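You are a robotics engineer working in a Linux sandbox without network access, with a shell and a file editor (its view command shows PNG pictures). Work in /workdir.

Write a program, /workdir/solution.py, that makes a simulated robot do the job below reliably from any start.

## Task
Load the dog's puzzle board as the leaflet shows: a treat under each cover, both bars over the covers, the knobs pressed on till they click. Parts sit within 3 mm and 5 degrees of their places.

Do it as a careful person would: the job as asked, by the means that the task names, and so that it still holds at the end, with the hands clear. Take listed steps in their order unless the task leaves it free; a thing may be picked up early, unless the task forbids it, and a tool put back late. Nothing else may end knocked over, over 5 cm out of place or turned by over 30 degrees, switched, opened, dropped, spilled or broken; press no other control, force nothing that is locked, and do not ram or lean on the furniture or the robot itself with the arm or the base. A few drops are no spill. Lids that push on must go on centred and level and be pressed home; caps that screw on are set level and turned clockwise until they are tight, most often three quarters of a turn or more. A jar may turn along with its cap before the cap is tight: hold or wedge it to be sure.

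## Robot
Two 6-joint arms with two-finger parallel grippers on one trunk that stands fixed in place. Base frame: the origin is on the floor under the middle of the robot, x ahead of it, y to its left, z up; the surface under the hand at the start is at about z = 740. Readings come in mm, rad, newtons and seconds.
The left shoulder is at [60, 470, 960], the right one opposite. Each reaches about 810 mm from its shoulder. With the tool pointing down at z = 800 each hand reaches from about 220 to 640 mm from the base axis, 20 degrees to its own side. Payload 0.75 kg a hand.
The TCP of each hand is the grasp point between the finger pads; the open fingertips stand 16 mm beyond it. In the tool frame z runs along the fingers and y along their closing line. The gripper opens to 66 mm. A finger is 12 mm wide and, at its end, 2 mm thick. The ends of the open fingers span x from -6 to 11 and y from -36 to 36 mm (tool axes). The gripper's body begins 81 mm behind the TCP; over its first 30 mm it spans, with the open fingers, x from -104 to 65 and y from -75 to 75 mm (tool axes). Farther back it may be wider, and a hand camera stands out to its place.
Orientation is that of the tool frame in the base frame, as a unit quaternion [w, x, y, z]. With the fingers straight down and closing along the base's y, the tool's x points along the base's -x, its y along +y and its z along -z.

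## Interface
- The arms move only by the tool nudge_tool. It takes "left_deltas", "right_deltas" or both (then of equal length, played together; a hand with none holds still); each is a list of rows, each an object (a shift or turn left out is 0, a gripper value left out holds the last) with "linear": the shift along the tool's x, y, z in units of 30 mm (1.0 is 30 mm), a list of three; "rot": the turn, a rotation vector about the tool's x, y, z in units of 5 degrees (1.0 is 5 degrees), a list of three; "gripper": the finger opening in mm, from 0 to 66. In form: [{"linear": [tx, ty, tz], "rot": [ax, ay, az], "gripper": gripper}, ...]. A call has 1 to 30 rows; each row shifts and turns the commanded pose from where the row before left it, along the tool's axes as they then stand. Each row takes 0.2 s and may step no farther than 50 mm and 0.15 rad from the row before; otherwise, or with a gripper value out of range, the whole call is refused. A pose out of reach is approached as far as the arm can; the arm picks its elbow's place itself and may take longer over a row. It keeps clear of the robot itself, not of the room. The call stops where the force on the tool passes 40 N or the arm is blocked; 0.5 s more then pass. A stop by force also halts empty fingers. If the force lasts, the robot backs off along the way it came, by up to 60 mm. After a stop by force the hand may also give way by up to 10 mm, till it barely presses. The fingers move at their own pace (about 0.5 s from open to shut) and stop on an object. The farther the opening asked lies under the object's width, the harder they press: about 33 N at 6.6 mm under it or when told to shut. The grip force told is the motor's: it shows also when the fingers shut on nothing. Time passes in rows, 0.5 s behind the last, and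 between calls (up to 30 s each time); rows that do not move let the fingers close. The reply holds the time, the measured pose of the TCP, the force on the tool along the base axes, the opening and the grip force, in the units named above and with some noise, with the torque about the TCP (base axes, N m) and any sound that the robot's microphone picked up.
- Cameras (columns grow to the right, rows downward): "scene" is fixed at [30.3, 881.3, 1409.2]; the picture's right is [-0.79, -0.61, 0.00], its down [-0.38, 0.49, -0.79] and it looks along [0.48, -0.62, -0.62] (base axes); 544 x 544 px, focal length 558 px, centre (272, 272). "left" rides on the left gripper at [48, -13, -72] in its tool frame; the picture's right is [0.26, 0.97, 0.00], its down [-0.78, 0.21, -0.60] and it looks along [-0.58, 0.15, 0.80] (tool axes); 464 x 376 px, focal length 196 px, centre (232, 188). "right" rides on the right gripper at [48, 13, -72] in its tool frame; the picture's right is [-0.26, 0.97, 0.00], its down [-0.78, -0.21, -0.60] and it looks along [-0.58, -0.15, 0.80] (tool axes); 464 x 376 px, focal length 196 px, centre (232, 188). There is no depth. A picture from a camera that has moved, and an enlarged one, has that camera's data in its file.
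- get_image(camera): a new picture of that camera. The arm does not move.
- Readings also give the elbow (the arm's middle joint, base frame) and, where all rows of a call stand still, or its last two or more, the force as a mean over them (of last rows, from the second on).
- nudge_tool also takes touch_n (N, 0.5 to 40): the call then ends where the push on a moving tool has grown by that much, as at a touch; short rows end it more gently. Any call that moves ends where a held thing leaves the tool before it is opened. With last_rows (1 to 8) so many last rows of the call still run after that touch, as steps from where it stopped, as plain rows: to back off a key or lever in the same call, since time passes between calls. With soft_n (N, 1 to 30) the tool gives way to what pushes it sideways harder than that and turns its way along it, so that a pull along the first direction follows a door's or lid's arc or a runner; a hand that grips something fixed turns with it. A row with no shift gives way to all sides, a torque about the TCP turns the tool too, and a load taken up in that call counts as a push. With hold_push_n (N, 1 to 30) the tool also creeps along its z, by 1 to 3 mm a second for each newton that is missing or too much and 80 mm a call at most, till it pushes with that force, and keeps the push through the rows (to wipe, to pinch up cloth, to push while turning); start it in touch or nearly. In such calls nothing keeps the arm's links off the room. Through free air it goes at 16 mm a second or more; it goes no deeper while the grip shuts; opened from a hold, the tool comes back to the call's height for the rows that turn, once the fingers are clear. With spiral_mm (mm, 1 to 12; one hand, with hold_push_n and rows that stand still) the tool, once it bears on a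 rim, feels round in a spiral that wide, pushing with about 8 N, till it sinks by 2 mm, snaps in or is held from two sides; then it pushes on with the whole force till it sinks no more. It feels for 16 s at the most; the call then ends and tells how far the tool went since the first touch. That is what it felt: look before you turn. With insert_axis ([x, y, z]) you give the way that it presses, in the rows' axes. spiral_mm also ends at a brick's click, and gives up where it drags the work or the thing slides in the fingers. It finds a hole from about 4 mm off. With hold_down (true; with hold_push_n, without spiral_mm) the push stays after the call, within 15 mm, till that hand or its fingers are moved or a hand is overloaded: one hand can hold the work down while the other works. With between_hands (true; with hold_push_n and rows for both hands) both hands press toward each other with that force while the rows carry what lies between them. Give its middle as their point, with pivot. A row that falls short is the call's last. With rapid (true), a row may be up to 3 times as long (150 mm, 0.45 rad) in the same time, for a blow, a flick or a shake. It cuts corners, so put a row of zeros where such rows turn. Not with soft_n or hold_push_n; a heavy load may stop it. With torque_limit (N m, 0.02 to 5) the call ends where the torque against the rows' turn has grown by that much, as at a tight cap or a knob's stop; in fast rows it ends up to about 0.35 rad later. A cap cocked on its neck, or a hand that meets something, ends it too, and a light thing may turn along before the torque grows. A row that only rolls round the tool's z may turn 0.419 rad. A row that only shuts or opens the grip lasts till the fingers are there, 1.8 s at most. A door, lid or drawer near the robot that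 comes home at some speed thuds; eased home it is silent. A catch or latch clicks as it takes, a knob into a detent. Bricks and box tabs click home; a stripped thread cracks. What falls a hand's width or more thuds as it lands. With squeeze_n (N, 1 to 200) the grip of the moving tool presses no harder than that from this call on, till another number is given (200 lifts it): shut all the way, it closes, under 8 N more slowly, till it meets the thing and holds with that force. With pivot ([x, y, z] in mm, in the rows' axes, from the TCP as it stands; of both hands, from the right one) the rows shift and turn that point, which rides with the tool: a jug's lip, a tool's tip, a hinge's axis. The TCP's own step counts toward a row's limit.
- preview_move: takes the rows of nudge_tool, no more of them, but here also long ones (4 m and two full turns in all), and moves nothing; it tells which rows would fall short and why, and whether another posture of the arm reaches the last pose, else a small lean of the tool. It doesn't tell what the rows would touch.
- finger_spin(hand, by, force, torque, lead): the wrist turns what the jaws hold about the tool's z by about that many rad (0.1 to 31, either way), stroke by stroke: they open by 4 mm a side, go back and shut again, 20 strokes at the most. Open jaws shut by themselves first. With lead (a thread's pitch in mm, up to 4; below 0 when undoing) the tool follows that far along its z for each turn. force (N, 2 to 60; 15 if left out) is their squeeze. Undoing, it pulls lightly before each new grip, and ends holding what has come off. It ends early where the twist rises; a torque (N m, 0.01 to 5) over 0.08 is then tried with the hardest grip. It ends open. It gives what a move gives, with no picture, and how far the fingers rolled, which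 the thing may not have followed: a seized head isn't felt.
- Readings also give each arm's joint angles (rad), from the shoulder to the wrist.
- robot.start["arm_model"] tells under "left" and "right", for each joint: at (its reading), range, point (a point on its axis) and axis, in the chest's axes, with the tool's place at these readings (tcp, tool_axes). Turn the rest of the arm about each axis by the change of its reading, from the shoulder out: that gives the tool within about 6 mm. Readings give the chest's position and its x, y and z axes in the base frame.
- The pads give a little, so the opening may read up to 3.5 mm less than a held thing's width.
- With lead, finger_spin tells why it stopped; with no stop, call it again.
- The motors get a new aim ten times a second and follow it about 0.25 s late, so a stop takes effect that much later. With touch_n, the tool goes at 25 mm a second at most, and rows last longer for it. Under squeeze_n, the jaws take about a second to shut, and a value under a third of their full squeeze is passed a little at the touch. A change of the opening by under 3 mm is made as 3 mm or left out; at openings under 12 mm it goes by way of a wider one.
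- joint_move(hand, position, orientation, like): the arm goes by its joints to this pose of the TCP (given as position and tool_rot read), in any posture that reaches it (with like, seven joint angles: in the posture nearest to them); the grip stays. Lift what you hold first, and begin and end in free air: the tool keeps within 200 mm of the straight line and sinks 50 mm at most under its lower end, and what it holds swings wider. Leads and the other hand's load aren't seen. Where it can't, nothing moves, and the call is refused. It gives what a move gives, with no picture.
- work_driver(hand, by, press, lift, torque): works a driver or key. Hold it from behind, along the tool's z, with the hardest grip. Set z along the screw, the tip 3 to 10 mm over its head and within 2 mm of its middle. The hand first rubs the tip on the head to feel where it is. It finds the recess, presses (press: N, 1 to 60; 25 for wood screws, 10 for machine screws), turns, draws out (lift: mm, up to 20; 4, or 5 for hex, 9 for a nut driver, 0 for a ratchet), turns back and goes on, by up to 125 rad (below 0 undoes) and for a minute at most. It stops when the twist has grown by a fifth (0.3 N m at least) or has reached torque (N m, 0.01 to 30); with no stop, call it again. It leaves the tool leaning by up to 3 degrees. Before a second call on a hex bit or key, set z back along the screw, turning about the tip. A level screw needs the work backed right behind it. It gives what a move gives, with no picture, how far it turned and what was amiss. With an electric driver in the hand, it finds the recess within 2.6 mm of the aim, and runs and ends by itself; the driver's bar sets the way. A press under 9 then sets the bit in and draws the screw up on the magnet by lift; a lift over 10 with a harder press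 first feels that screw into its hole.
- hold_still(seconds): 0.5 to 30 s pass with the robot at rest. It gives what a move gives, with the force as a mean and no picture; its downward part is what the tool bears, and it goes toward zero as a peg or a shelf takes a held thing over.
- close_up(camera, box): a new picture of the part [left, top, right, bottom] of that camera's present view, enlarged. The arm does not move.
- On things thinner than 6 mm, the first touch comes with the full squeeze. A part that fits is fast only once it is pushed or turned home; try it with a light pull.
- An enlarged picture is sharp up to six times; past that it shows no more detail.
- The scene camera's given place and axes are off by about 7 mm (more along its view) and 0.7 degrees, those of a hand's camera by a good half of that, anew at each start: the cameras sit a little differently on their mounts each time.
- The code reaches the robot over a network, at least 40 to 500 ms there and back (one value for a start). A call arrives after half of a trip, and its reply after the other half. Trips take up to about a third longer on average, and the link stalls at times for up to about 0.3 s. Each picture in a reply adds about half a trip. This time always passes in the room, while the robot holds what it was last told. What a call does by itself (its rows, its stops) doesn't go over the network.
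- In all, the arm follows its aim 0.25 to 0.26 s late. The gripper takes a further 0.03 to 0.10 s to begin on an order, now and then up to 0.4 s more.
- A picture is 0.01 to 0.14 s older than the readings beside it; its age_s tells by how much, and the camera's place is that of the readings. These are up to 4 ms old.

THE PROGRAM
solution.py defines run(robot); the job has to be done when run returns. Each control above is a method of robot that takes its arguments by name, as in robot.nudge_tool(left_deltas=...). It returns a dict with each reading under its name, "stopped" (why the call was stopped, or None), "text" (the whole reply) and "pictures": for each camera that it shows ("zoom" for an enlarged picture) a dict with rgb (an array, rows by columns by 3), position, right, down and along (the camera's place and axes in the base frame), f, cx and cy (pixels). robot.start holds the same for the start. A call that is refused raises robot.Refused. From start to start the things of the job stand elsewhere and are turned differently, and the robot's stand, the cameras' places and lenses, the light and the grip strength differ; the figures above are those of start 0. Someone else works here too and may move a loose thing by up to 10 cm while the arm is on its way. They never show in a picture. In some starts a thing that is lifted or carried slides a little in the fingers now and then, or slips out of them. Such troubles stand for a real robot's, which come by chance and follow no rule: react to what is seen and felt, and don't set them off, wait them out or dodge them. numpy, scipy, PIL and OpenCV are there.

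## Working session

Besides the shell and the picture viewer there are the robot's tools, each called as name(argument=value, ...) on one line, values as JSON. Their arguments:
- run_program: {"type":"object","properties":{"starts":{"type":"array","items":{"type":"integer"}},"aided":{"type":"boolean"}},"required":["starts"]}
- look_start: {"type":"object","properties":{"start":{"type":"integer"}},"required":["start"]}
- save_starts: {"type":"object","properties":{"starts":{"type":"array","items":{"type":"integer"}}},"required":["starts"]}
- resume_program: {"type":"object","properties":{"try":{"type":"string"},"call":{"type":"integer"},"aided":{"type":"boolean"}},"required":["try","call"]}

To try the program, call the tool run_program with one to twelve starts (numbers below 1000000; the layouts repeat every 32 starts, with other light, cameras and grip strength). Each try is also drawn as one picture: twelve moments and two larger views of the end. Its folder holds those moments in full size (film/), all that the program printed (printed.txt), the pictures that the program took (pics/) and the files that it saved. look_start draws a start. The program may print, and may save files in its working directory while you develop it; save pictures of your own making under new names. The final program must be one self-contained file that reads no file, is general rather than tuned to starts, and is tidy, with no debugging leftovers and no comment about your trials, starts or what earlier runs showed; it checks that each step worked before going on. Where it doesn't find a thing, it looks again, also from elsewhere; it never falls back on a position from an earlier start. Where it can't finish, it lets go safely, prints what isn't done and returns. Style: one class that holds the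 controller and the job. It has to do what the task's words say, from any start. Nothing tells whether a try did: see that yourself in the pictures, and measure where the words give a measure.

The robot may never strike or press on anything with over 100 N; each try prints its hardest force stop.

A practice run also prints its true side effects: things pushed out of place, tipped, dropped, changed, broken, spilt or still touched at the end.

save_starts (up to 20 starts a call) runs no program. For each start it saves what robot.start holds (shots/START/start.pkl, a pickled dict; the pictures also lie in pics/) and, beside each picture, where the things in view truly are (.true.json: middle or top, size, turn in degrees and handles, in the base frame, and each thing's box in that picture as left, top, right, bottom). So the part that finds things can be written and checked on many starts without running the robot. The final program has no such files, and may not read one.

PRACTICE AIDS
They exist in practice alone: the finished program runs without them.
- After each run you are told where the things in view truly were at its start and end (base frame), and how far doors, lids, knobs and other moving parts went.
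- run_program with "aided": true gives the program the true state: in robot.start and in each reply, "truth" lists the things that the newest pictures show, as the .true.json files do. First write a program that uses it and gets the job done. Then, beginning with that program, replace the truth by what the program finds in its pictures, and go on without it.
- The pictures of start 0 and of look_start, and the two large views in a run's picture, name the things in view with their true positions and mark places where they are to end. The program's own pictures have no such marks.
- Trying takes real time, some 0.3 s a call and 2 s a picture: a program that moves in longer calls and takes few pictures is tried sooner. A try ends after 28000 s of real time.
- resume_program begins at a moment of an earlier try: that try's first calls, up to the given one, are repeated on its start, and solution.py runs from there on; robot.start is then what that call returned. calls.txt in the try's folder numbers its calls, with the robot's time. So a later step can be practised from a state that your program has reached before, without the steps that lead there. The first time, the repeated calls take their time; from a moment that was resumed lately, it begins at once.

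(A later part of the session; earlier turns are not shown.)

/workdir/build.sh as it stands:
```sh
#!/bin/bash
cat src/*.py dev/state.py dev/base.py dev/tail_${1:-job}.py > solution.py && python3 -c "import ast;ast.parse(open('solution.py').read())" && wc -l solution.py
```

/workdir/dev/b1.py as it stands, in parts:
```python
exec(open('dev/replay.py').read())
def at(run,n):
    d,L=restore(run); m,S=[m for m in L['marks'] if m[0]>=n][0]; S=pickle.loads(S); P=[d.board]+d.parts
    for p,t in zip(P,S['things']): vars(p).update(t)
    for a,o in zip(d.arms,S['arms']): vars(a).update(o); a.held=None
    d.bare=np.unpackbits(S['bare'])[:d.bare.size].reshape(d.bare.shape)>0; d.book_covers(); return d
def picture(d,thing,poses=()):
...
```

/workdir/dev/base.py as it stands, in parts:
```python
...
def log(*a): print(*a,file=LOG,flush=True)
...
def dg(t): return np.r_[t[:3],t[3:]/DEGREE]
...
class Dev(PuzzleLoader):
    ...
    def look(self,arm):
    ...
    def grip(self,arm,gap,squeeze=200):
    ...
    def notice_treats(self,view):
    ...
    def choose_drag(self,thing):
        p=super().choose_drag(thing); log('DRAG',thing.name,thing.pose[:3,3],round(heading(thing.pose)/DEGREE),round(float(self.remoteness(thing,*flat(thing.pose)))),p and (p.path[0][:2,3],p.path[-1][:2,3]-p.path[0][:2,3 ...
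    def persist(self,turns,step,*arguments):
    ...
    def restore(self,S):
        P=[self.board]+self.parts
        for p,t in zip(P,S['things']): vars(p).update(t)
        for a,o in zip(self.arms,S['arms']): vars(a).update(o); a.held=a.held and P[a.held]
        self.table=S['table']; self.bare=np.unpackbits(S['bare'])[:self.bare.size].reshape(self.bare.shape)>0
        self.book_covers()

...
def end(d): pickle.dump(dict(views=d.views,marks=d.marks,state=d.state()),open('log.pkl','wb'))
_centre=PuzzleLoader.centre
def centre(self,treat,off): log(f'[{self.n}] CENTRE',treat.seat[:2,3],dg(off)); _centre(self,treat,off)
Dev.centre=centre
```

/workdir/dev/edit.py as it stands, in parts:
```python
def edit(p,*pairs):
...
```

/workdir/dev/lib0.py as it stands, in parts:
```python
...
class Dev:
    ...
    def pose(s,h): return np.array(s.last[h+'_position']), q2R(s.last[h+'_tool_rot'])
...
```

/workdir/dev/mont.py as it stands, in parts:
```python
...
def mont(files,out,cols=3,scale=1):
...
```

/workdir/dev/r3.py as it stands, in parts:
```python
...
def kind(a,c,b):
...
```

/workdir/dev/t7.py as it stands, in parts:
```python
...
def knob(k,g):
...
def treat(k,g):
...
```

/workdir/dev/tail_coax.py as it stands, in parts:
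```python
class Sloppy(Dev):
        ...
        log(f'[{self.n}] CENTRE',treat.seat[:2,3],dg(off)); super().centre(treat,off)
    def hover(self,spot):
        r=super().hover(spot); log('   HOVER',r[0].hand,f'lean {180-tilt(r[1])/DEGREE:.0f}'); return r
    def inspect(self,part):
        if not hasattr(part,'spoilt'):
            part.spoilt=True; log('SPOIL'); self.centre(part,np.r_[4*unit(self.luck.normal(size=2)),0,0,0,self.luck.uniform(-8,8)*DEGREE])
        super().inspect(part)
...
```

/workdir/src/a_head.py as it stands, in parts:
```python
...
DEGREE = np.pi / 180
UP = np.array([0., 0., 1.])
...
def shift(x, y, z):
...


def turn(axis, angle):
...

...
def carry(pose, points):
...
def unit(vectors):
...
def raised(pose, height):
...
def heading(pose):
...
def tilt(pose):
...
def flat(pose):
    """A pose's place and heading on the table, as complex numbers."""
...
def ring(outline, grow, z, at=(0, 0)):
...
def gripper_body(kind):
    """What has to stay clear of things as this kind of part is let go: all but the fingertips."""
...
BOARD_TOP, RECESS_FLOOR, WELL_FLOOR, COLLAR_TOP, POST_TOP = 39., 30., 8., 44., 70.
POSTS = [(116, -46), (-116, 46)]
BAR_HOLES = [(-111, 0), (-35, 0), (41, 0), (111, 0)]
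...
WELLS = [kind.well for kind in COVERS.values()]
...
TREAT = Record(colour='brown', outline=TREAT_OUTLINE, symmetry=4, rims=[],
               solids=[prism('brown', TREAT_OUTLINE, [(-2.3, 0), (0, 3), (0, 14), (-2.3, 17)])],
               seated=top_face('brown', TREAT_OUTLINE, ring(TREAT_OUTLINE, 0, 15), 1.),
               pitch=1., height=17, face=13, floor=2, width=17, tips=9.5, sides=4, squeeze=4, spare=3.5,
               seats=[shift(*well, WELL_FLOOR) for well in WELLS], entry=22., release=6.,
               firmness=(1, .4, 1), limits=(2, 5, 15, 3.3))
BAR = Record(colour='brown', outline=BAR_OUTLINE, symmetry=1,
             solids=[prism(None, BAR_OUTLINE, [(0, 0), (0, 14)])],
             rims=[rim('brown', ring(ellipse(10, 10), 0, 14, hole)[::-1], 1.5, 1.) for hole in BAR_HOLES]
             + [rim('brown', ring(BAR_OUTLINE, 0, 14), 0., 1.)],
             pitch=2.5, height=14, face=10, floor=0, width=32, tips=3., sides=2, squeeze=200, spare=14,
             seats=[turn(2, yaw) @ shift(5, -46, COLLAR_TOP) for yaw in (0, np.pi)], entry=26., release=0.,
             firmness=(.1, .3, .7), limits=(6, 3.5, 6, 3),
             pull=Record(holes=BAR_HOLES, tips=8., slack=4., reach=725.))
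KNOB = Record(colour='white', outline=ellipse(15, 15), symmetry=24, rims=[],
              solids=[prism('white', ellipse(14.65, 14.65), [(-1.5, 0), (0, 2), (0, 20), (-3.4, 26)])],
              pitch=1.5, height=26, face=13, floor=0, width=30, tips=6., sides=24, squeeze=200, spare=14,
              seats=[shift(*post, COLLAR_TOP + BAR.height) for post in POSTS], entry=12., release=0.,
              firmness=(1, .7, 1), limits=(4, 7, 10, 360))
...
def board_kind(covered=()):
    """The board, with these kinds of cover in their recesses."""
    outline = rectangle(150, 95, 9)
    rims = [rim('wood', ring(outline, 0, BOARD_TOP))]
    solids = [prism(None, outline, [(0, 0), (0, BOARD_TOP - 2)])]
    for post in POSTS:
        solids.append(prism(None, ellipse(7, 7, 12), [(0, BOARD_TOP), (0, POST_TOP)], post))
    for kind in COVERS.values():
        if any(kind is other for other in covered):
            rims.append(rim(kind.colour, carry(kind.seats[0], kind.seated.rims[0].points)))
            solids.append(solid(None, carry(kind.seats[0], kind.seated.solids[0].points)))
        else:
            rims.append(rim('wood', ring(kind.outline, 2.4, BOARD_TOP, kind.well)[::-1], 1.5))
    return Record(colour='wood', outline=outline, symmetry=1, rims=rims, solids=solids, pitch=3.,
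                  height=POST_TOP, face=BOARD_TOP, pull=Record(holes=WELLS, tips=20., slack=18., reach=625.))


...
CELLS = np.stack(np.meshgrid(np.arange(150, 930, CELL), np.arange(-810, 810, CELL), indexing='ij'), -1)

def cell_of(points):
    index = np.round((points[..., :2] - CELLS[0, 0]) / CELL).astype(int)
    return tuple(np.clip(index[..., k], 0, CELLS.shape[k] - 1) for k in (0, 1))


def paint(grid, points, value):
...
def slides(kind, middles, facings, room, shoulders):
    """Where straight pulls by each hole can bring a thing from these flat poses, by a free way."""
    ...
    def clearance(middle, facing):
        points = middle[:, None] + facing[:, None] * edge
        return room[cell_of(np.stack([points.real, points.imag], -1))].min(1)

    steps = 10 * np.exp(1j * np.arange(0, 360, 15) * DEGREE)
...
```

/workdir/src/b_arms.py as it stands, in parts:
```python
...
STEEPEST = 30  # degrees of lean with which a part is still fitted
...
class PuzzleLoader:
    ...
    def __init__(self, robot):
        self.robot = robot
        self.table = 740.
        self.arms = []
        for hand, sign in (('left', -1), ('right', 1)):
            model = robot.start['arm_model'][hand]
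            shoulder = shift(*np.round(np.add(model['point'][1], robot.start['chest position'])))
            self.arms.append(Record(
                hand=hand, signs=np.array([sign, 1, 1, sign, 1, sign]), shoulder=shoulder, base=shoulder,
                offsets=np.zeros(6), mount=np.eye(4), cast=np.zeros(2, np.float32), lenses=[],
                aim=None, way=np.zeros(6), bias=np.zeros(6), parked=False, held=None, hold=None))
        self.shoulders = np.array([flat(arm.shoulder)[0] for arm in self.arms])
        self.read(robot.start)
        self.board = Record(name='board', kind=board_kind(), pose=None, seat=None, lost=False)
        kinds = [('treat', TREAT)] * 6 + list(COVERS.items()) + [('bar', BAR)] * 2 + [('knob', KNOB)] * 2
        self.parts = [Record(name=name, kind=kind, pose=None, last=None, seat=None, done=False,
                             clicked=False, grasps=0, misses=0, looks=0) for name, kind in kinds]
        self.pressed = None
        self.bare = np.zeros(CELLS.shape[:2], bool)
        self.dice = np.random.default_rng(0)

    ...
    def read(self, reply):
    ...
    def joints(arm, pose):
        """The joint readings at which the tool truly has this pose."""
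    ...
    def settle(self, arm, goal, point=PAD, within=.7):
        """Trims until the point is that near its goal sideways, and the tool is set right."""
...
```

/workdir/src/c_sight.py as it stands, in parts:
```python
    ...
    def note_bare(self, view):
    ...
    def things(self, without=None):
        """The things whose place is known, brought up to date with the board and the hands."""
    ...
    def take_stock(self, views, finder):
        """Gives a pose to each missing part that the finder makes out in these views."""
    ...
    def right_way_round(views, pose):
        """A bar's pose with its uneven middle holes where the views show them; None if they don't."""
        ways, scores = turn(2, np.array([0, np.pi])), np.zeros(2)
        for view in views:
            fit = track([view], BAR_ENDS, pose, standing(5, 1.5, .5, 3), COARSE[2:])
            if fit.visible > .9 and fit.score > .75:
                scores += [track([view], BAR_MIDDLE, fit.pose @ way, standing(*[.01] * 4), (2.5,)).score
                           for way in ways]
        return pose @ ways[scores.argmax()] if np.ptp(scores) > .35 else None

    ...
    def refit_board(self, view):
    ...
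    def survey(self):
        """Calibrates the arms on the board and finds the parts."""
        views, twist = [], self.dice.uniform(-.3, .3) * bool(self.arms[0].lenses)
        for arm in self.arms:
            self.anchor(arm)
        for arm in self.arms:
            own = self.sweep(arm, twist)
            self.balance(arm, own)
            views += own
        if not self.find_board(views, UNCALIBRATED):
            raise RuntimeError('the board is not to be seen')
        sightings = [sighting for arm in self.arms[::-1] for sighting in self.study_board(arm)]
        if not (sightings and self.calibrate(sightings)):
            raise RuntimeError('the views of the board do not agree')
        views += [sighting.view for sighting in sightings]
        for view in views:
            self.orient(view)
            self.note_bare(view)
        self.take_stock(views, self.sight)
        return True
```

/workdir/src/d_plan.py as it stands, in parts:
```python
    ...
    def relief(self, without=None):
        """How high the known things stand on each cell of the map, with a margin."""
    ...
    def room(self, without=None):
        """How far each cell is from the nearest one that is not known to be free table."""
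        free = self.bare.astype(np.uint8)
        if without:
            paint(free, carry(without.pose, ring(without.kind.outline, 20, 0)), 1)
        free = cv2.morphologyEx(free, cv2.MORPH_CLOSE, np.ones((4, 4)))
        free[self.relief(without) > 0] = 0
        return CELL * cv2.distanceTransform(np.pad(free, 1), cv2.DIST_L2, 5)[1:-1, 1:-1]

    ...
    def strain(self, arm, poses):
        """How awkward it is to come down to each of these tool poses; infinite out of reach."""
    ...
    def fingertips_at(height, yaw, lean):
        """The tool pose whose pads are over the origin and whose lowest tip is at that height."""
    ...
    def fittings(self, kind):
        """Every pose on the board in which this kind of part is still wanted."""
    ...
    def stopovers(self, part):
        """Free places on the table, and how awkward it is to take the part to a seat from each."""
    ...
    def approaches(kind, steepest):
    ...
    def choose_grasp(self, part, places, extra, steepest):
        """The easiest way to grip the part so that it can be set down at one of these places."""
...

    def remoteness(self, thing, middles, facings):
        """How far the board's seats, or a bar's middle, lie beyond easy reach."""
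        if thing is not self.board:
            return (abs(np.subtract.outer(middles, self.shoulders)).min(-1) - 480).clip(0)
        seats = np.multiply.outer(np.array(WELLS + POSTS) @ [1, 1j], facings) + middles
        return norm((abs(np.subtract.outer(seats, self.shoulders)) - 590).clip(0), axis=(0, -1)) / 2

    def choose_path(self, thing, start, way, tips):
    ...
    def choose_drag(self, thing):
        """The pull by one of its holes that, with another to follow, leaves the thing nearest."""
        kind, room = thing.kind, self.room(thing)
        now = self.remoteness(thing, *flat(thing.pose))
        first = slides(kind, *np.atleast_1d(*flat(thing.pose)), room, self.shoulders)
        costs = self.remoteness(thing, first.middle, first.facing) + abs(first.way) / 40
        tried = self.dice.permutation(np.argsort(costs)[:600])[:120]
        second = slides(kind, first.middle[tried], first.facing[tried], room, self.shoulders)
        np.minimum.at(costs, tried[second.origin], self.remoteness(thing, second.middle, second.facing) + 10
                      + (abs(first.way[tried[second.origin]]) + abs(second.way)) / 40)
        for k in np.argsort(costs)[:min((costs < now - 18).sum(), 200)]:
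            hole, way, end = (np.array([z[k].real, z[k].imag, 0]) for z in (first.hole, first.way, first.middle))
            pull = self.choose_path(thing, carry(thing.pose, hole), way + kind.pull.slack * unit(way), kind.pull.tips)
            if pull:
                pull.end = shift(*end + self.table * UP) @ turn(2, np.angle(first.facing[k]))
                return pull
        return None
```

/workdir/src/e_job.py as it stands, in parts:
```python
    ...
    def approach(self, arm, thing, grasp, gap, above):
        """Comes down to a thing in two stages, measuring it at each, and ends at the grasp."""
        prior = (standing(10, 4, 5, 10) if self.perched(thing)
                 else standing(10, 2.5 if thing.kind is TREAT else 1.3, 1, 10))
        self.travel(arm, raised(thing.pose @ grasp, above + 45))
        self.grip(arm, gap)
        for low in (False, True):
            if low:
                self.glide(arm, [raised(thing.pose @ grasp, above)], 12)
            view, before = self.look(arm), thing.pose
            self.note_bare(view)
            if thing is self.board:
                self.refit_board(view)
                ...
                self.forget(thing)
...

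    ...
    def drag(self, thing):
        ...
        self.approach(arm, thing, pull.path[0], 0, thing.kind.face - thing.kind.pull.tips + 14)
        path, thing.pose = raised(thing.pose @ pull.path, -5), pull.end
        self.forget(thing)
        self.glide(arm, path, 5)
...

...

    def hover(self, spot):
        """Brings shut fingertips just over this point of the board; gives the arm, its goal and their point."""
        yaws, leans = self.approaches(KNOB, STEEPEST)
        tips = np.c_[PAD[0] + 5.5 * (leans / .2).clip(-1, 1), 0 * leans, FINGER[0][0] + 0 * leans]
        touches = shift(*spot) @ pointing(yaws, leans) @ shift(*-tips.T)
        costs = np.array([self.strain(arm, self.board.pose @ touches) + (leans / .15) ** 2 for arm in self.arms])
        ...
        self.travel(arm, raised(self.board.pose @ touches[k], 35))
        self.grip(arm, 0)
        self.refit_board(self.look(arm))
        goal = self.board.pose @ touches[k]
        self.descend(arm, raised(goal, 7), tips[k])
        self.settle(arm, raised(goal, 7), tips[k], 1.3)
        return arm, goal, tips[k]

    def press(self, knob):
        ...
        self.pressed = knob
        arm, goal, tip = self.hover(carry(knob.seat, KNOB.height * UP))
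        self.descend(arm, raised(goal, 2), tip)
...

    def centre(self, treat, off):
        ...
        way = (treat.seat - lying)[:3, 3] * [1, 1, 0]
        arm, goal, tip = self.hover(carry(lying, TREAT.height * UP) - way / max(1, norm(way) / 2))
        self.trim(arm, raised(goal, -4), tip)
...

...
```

```bash
cd /workdir && python3 - <<'E'
exec(open('dev/edit.py').read())
edit('src/a_head.py',
("pull=Record(holes=BAR_HOLES, tips=8., slack=4., reach=725.)","pull=Record(holes=BAR_HOLES, tips=8., slack=4., give=0., reach=725.)"),
("height=POST_TOP, face=BOARD_TOP, pull=Record(holes=WELLS, tips=20., slack=18., reach=625.))",
 "height=POST_TOP, face=BOARD_TOP,\n                  pull=Record(holes=WELLS, tips=20., slack=18., give=5., reach=625.))"),
('''def cell_of(points):
''','''def cell_of(points):
    if np.iscomplexobj(points):
        points = np.stack([points.real, points.imag], -1)
'''),
('''        points = middle[:, None] + facing[:, None] * edge
        return room[cell_of(np.stack([points.real, points.imag], -1))].min(1)
''','''        return room[cell_of(middle[:, None] + facing[:, None] * edge)].min(1)
'''))
edit('src/b_arms.py',("self.bare = np.zeros(CELLS.shape[:2], bool)","self.bare = np.zeros(CELLS.shape[:2], np.uint8)"))
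edit('src/c_sight.py',
('''        self.take_stock(views, self.sight)
''','''        self.take_stock(views, self.sight)
        for thing in self.things():
            paint(self.bare, carry(thing.pose, ring(thing.kind.outline, 14, 0)), 1)
'''),
('''        for view in views:
            self.notice_treats(view)
''','''        for view in views:
            self.note_bare(view)
            self.notice_treats(view)
'''))
edit('src/d_plan.py',
("free = self.bare.astype(np.uint8)","free = self.bare.copy()"),
('''    def remoteness(self, thing, middles, facings):
        """How far the board's seats, or a bar's middle, lie beyond easy reach."""
        if thing is not self.board:
            return (abs(np.subtract.outer(middles, self.shoulders)).min(-1) - 480).clip(0)
        seats = np.multiply.outer(np.array(WELLS + POSTS) @ [1, 1j], facings) + middles
        return norm((abs(np.subtract.outer(seats, self.shoulders)) - 590).clip(0), axis=(0, -1)) / 2
''','''    def remoteness(self, thing, middles, facings, room):
        """How far the board's seats lie beyond easy reach, or how hard it is to get at a bar's middle."""
        if thing is self.board:
            seats = np.multiply.outer(np.array(WELLS + POSTS) @ [1, 1j], facings) + middles
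            return norm((abs(np.subtract.outer(seats, self.shoulders)) - 590).clip(0), axis=(0, -1)) / 2
        rays = (middles - self.shoulders[:, None]) / facings
        leaning = 140 * (rays.real / abs(rays)) ** 2  # the fingers can only lean along the bar
        beside = room[cell_of(middles + np.outer([25j, -25j], facings))].min(0)
        return (abs(rays) - leaning - 470).clip(0).min(0) + 2 * (40 - beside).clip(0)
'''),
('''        now = self.remoteness(thing, *flat(thing.pose))
        first = slides(kind, *np.atleast_1d(*flat(thing.pose)), room, self.shoulders)
        costs = self.remoteness(thing, first.middle, first.facing) + abs(first.way) / 40
''','''        lying = np.atleast_1d(*flat(thing.pose))
        now = self.remoteness(thing, *lying, room)
        first = slides(kind, *lying, room, self.shoulders)
        costs = self.remoteness(thing, first.middle, first.facing, room) + abs(first.way) / 40
'''),
("self.remoteness(thing, second.middle, second.facing) + 10","self.remoteness(thing, second.middle, second.facing, room) + 10"),
('''                pull.end = shift(*end + self.table * UP) @ turn(2, np.angle(first.facing[k]))
''','''                pull.end = shift(*end + self.table * UP) @ turn(2, np.angle(first.facing[k]))
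                pull.outward = unit(way) @ unit((thing.pose - pull.arm.shoulder)[:3, 3] * [1, 1, 0])
'''))
edit('src/e_job.py',
('''        path, thing.pose = raised(thing.pose @ pull.path, -5), pull.end
''','''        sinking = thing.kind.pull.give * (1 + pull.outward)  # under load, the soft arm sinks as it pushes away
        path, thing.pose = raised(thing.pose @ pull.path, sinking - 5), pull.end
'''),
('''    def hover(self, spot):
        """Brings shut fingertips just over this point of the board; gives the arm, its goal and their point."""
        yaws, leans = self.approaches(KNOB, STEEPEST)
''','''    def hover(self, kind, pose, gap):
        """Brings the fingertips just over the top of a part on the board; gives the arm, its goal and their point."""
        yaws, leans = self.approaches(kind, STEEPEST)
'''),
("touches = shift(*spot) @ pointing","touches = raised(pose, kind.height) @ pointing"),
('''        self.grip(arm, 0)
        self.refit_board(self.look(arm))
        goal = self.board.pose @ touches[k]''','''        self.grip(arm, gap)
        self.refit_board(self.look(arm))
        goal = self.board.pose @ touches[k]'''),
("self.hover(carry(knob.seat, KNOB.height * UP))","self.hover(KNOB, knob.seat, 0)"),
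("self.hover(carry(lying, TREAT.height * UP) - way / max(1, norm(way) / 2))","self.hover(TREAT, lying, 6)"),
("self.settle(arm, raised(goal, 7), tips[k], 1.3)","self.settle(arm, raised(goal, 7), tips[k], 1.1)"))
s=open('dev/base.py').read()
s=s.replace("round(float(self.remoteness(thing,*flat(thing.pose))))","round(float(self.remoteness(thing,*np.atleast_1d(*flat(thing.pose)),self.room(thing))[0]))").replace("reshape(self.bare.shape)>0","reshape(self.bare.shape).copy()")
open('dev/base.py','w').write(s)
for f in ('dev/replay.py','dev/b1.py'):
    s=open(f).read().replace("reshape(d.bare.shape)>0","reshape(d.bare.shape).copy()"); open(f,'w').write(s)
s=open('dev/tail_coax.py').read().replace("def hover(self,spot):\n        r=super().hover(spot)","def hover(self,*a):\n        r=super().hover(*a)").replace("log(f'[{self.n}] CENTRE',treat.seat[:2,3],dg(off)); ","").replace("uniform(-8,8)","uniform(-12,12)")
open('dev/tail_coax.py','w').write(s)
E
python3 dev/lint.py; cat > dev/b2.py <<'E'
exec(open('dev/b1.py').read().split("if __name__")[0])
ims=[]
for a in sys.argv[1:]:
    run,n=a.split(':'); d=at(run,int(n)); bar=[p for p in d.parts if p.kind is BAR and p.seat is None and p.pose is not None][-1]
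    first=at(run,70)
    for t in first.things(): paint(d.bare,carry(t.pose,ring(t.kind.outline,14,0)),1)
    p0=bar.pose; poses=[]
    for k in range(6):
        g=d.choose_grasp(bar,*d.stopovers(bar),55)
        if g: print('grasp ok',k,round(180-tilt(g.grasp)/DEGREE)); break
        p=d.choose_drag(bar)
        if not p: print('stuck'); break
        bar.pose=p.end; poses.append(p.end); print(p.path[0][:2,3],p.end[:2,3],round(heading(p.end)/DEGREE))
    bar.pose=p0; ims.append(picture(d,bar,poses))
mont(ims,'tmp/a.png',2)
E
python3 dev/b2.py 028_start2:719 028_start1:638 028_start2:698 028_start1:615
```

```text
unused globals ['PuzzleLoader']
unknown self attrs [] unused methods ['work']
long lines []
[-33.79  -2.89] [ 762.91 -440.28] -109
[111.61  -2.8 ] [ 737.16 -402.11] -122
[111.22  -0.37] [ 830.51 -248.42] -124
[115.23  -4.27] [ 796.63 -233.87] -137
[113.49  -1.42] [ 628.6  -267.94] -158
stuck
[42.51  2.34] [ 375.43 -140.71] -11
stuck
[41.08 -4.81] [ 739.05 -294.33] -98
stuck
[-33.9    2.24] [ 452.86 -157.95] -5
stuck
```

View /workdir/tmp/a.png

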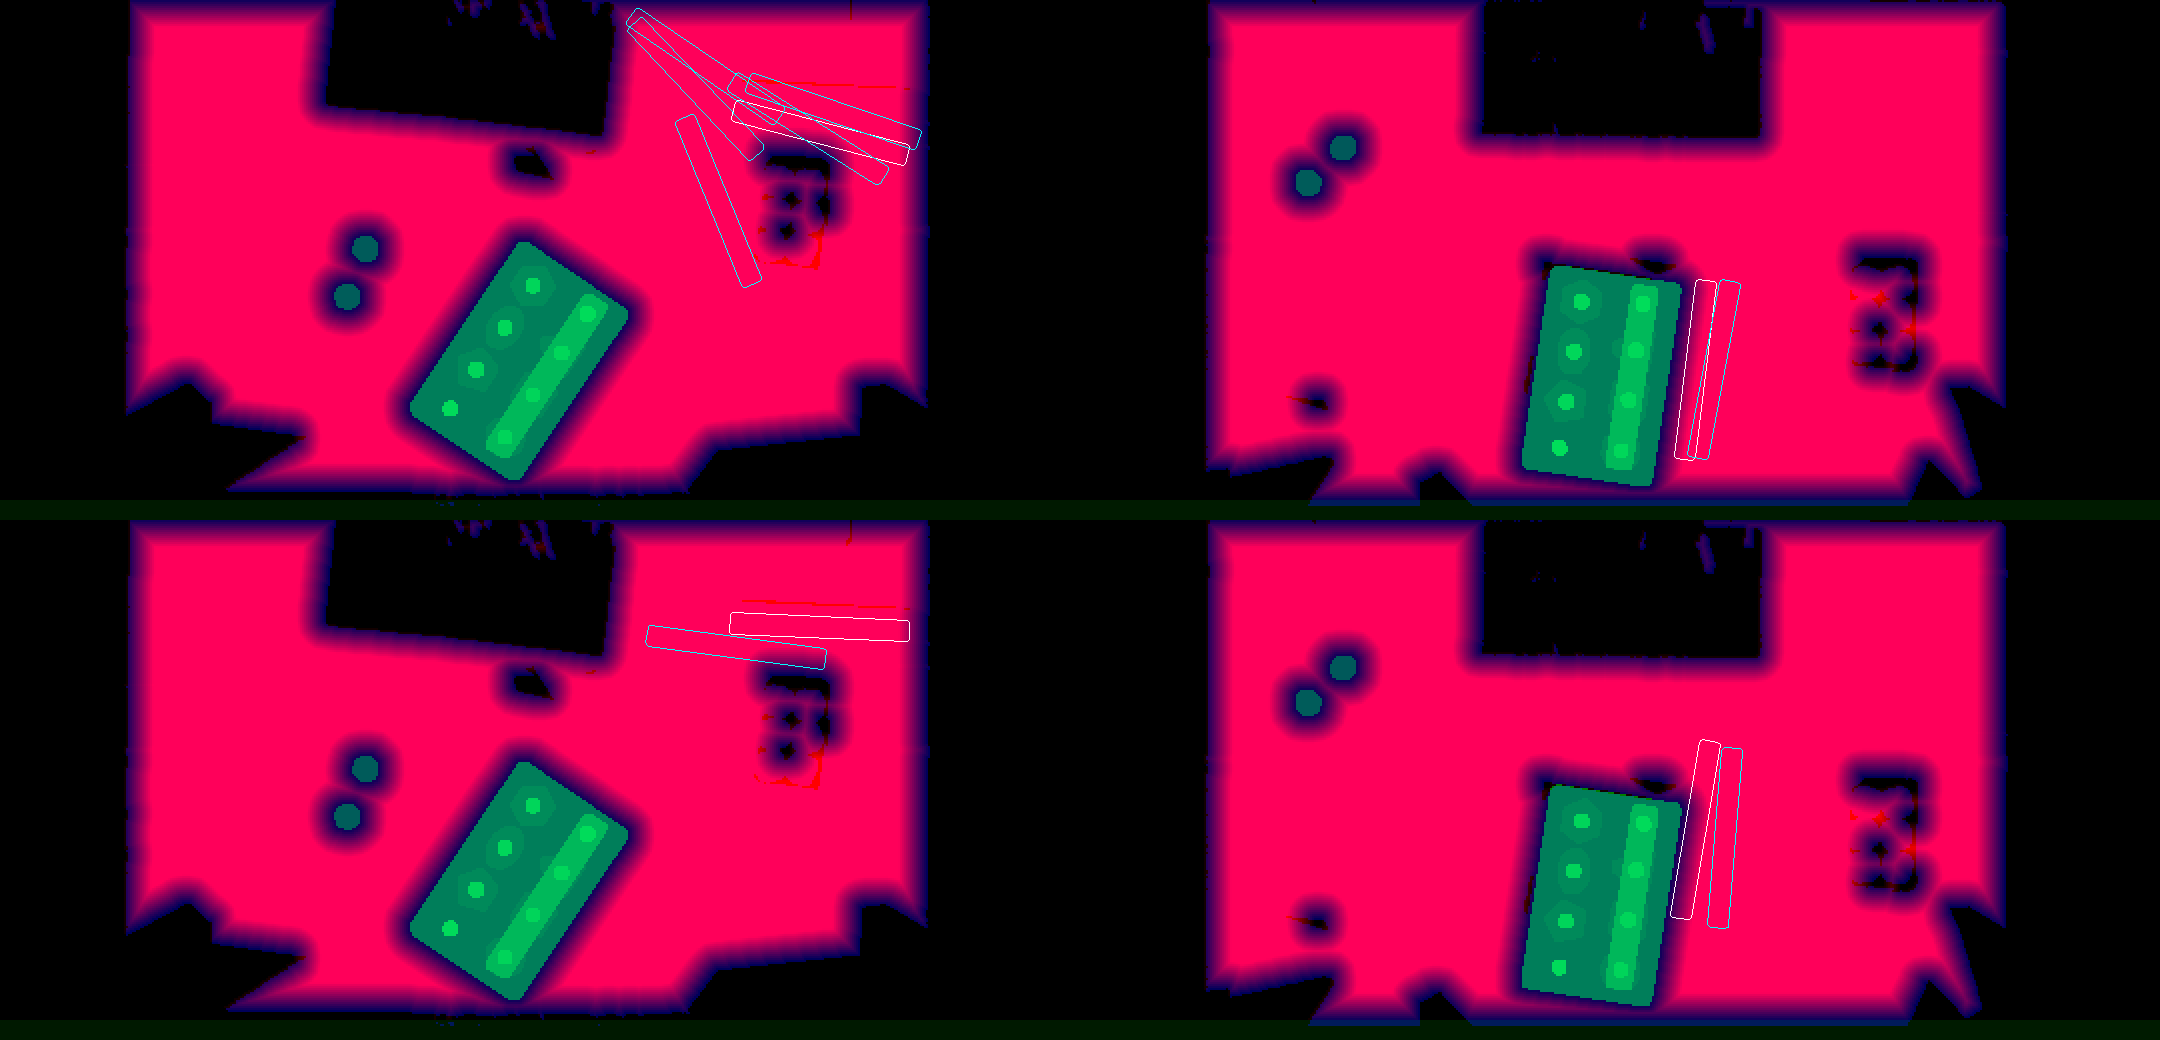

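```bash
cd /workdir && cat > dev/b3.py <<'E'
exec(open('dev/b1.py').read().split("if __name__")[0])
for a in sys.argv[1:]:
    run,n=a.split(':'); d=at(run,int(n)); bar=[p for p in d.parts if p.kind is BAR and p.seat is None and p.pose is not None][-1]
    pl,c=d.stopovers(bar); print(a,len(pl),np.isfinite(c).sum(),d.board.pose[:2,3],heading(d.board.pose)/DEGREE)
    yaws,leans=d.approaches(BAR,45); G=d.fingertips_at(BAR.tips,yaws,leans); seats=d.board.pose@d.fittings(BAR)
    H=d.relief(bar); body=gripper_body(BAR)
    for arm in d.arms:
        for g,y,l in zip(G,yaws,leans):
            s=d.strain(arm,seats@g)[0]
            if np.isfinite(s):
                P=carry(seats[0]@g,body); low=P[:,2]-d.table-H[cell_of(P)]
                print(arm.hand,round(y/DEGREE),round(l/DEGREE),round(s,1),'clear',low.min().round(1),body[low.argmin()],d.joints(arm,seats[0]@g))
E
python3 dev/b3.py 028_start1:615 028_start2:719
```

```text
028_start1:615 337 99 [364.83  26.66] -8.791826536971667
left 0 -20 0.6 clear 30.3 [-10.41  25.65 -17.5 ] [-1.01  0.59  1.65  0.38  0.72  2.02]
left 180 -20 0.2 clear 31.4 [ -7.41 -23.   -17.5 ] [-0.8   0.93  0.98 -0.24  1.51 -0.59]
left 0 -15 0.7 clear 31.9 [-10.41  25.65 -17.5 ] [-0.98  0.61  1.59  0.25  0.79  2.15]
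left 180 -15 0.1 clear 32.7 [ -7.41 -23.   -17.5 ] [-0.82  0.86  1.09 -0.19  1.39 -0.6 ]
left 0 -10 0.8 clear 37.3 [-10.41  37.65 -17.5 ] [-0.95  0.63  1.53  0.14  0.87  2.26]
left 180 -10 0.0 clear 37.3 [-10.41 -37.65 -17.5 ] [-0.85  0.81  1.19 -0.15  1.28 -0.63]
left 0 -5 0.9 clear 38.4 [-10.41  37.65 -17.5 ] [-0.93  0.66  1.46  0.05  0.96  2.35]
left 180 -5 0.0 clear 38.4 [-10.41 -37.65 -17.5 ] [-0.87  0.76  1.28 -0.09  1.17 -0.67]
left 0 0 1.0 clear 39.2 [ 12.24  39.   -17.5 ] [-0.9   0.7   1.38 -0.03  1.06  2.41]
left 180 0 0.0 clear 39.2 [-10.41 -37.65 -17.5 ] [-0.89  0.71  1.36 -0.03  1.07 -0.72]
left 0 5 1.1 clear 38.4 [ 15.41  36.18 -17.5 ] [-0.88  0.74  1.3  -0.09  1.16  2.47]
left 180 5 0.0 clear 38.4 [ 15.41 -36.18 -17.5 ] [-0.92  0.67  1.44  0.05  0.97 -0.79]
left 0 10 1.2 clear 37.3 [ 15.41  36.18 -17.5 ] [-0.85  0.79  1.21 -0.15  1.27  2.51]
left 180 10 0.0 clear 37.3 [ 15.41 -36.18 -17.5 ] [-0.95  0.64  1.51  0.14  0.88 -0.87]
left 0 15 1.3 clear 36.0 [ 15.41  36.18 -17.5 ] [-0.83  0.85  1.12 -0.2   1.38  2.53]
left 180 15 0.1 clear 36.0 [ 15.41 -36.18 -17.5 ] [-0.97  0.61  1.57  0.25  0.8  -0.98]
left 0 20 1.4 clear 32.0 [ 10.59  23.   -17.5 ] [-0.81  0.91  1.01 -0.24  1.5   2.55]
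left 180 20 0.1 clear 30.3 [ 15.41 -24.18 -17.5 ] [-1.    0.59  1.63  0.38  0.73 -1.11]
left 0 25 1.8 clear 28.6 [ 15.41  24.18 -17.5 ] [-0.79  0.98  0.9  -0.29  1.62  2.56]
left 180 25 0.3 clear 28.6 [ 15.41 -24.18 -17.5 ] [-1.03  0.58  1.69  0.53  0.67 -1.27]
left 0 30 2.3 clear 26.6 [ 15.41  24.18 -17.5 ] [-0.77  1.06  0.76 -0.33  1.74  2.55]
left 180 30 0.5 clear 26.6 [ 15.41 -24.18 -17.5 ] [-1.06  0.57  1.74  0.71  0.63 -1.45]
left 0 35 4.9 clear 22.0 [ 66.    0.  -80.5] [-0.76  1.16  0.59 -0.39  1.88  2.53]
left 180 35 0.9 clear 20.0 [ 66.    0.  -80.5] [-1.09  0.57  1.78  0.91  0.62 -1.65]
left 180 40 1.2 clear 2.0 [ 66.   0. -69.] [-1.12  0.58  1.82  1.1   0.64 -1.86]
left 180 45 1.7 clear -6.9 [ 66.   0. -69.] [-1.15  0.59  1.86  1.28  0.67 -2.04]
right 180 35 3.2 clear 20.0 [ 66.    0.  -80.5] [ 1.23  1.15  0.61 -0.57  1.31  1.51]
right 180 40 3.0 clear 2.0 [ 66.   0. -69.] [ 1.25  1.15  0.65 -0.67  1.29  1.58]
right 180 45 3.4 clear -6.9 [ 66.   0. -69.] [ 1.28  1.16  0.67 -0.77  1.29  1.64]
028_start2:719 209 57 [386.4  29.8] -33.836179119742006
left 0 -20 1.7 clear 30.3 [-10.41  25.65 -17.5 ] [-0.9   0.6   1.63  0.21  0.61  2.67]
left 0 -15 1.7 clear 36.1 [-10.41  37.65 -17.5 ] [-0.89  0.63  1.54  0.14  0.74  2.75]
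left 180 -15 1.1 clear 36.2 [-10.41 -37.65 -17.5 ] [-0.83  1.05  0.72 -0.04  1.64 -0.25]
left 0 -10 1.8 clear 37.4 [-10.41  37.65 -17.5 ] [-0.88  0.67  1.44  0.09  0.88  2.8 ]
left 180 -10 0.4 clear 37.5 [-10.41 -37.65 -17.5 ] [-0.84  0.95  0.91 -0.02  1.47 -0.26]
left 0 -5 1.9 clear 38.5 [-10.41  37.65 -17.5 ] [-0.87  0.72  1.34  0.05  1.01  2.83]
left 180 -5 0.0 clear 38.5 [-10.41 -37.65 -17.5 ] [-0.85  0.87  1.06 -0.    1.32 -0.27]
left 180 0 0.0 clear 39.3 [ 15.41 -36.18 -17.5 ] [-0.86  0.8   1.19  0.02  1.17 -0.28]
left 180 5 0.0 clear 38.5 [ 15.41 -36.18 -17.5 ] [-0.87  0.74  1.31  0.05  1.03 -0.31]
left 180 10 0.0 clear 37.4 [ 15.41 -36.18 -17.5 ] [-0.88  0.69  1.42  0.08  0.89 -0.34]
left 180 15 0.0 clear 31.8 [ 15.41 -24.18 -17.5 ] [-0.89  0.64  1.51  0.13  0.76 -0.39]
left 180 20 0.1 clear 30.3 [ 15.41 -24.18 -17.5 ] [-0.9   0.61  1.6   0.2   0.62 -0.46]
left 180 25 0.5 clear 28.5 [ 15.41 -24.18 -17.5 ] [-0.91  0.58  1.69  0.31  0.5  -0.57]
left 180 30 1.3 clear 26.5 [ 15.41 -24.18 -17.5 ] [-0.92  0.56  1.76  0.5   0.38 -0.76]
left 180 35 2.5 clear 20.0 [ 66.    0.  -80.5] [-0.93  0.54  1.83  0.84  0.28 -1.11]
left 180 40 3.9 clear 2.0 [ 66.   0. -69.] [-0.94  0.54  1.9   1.41  0.25 -1.68]
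```

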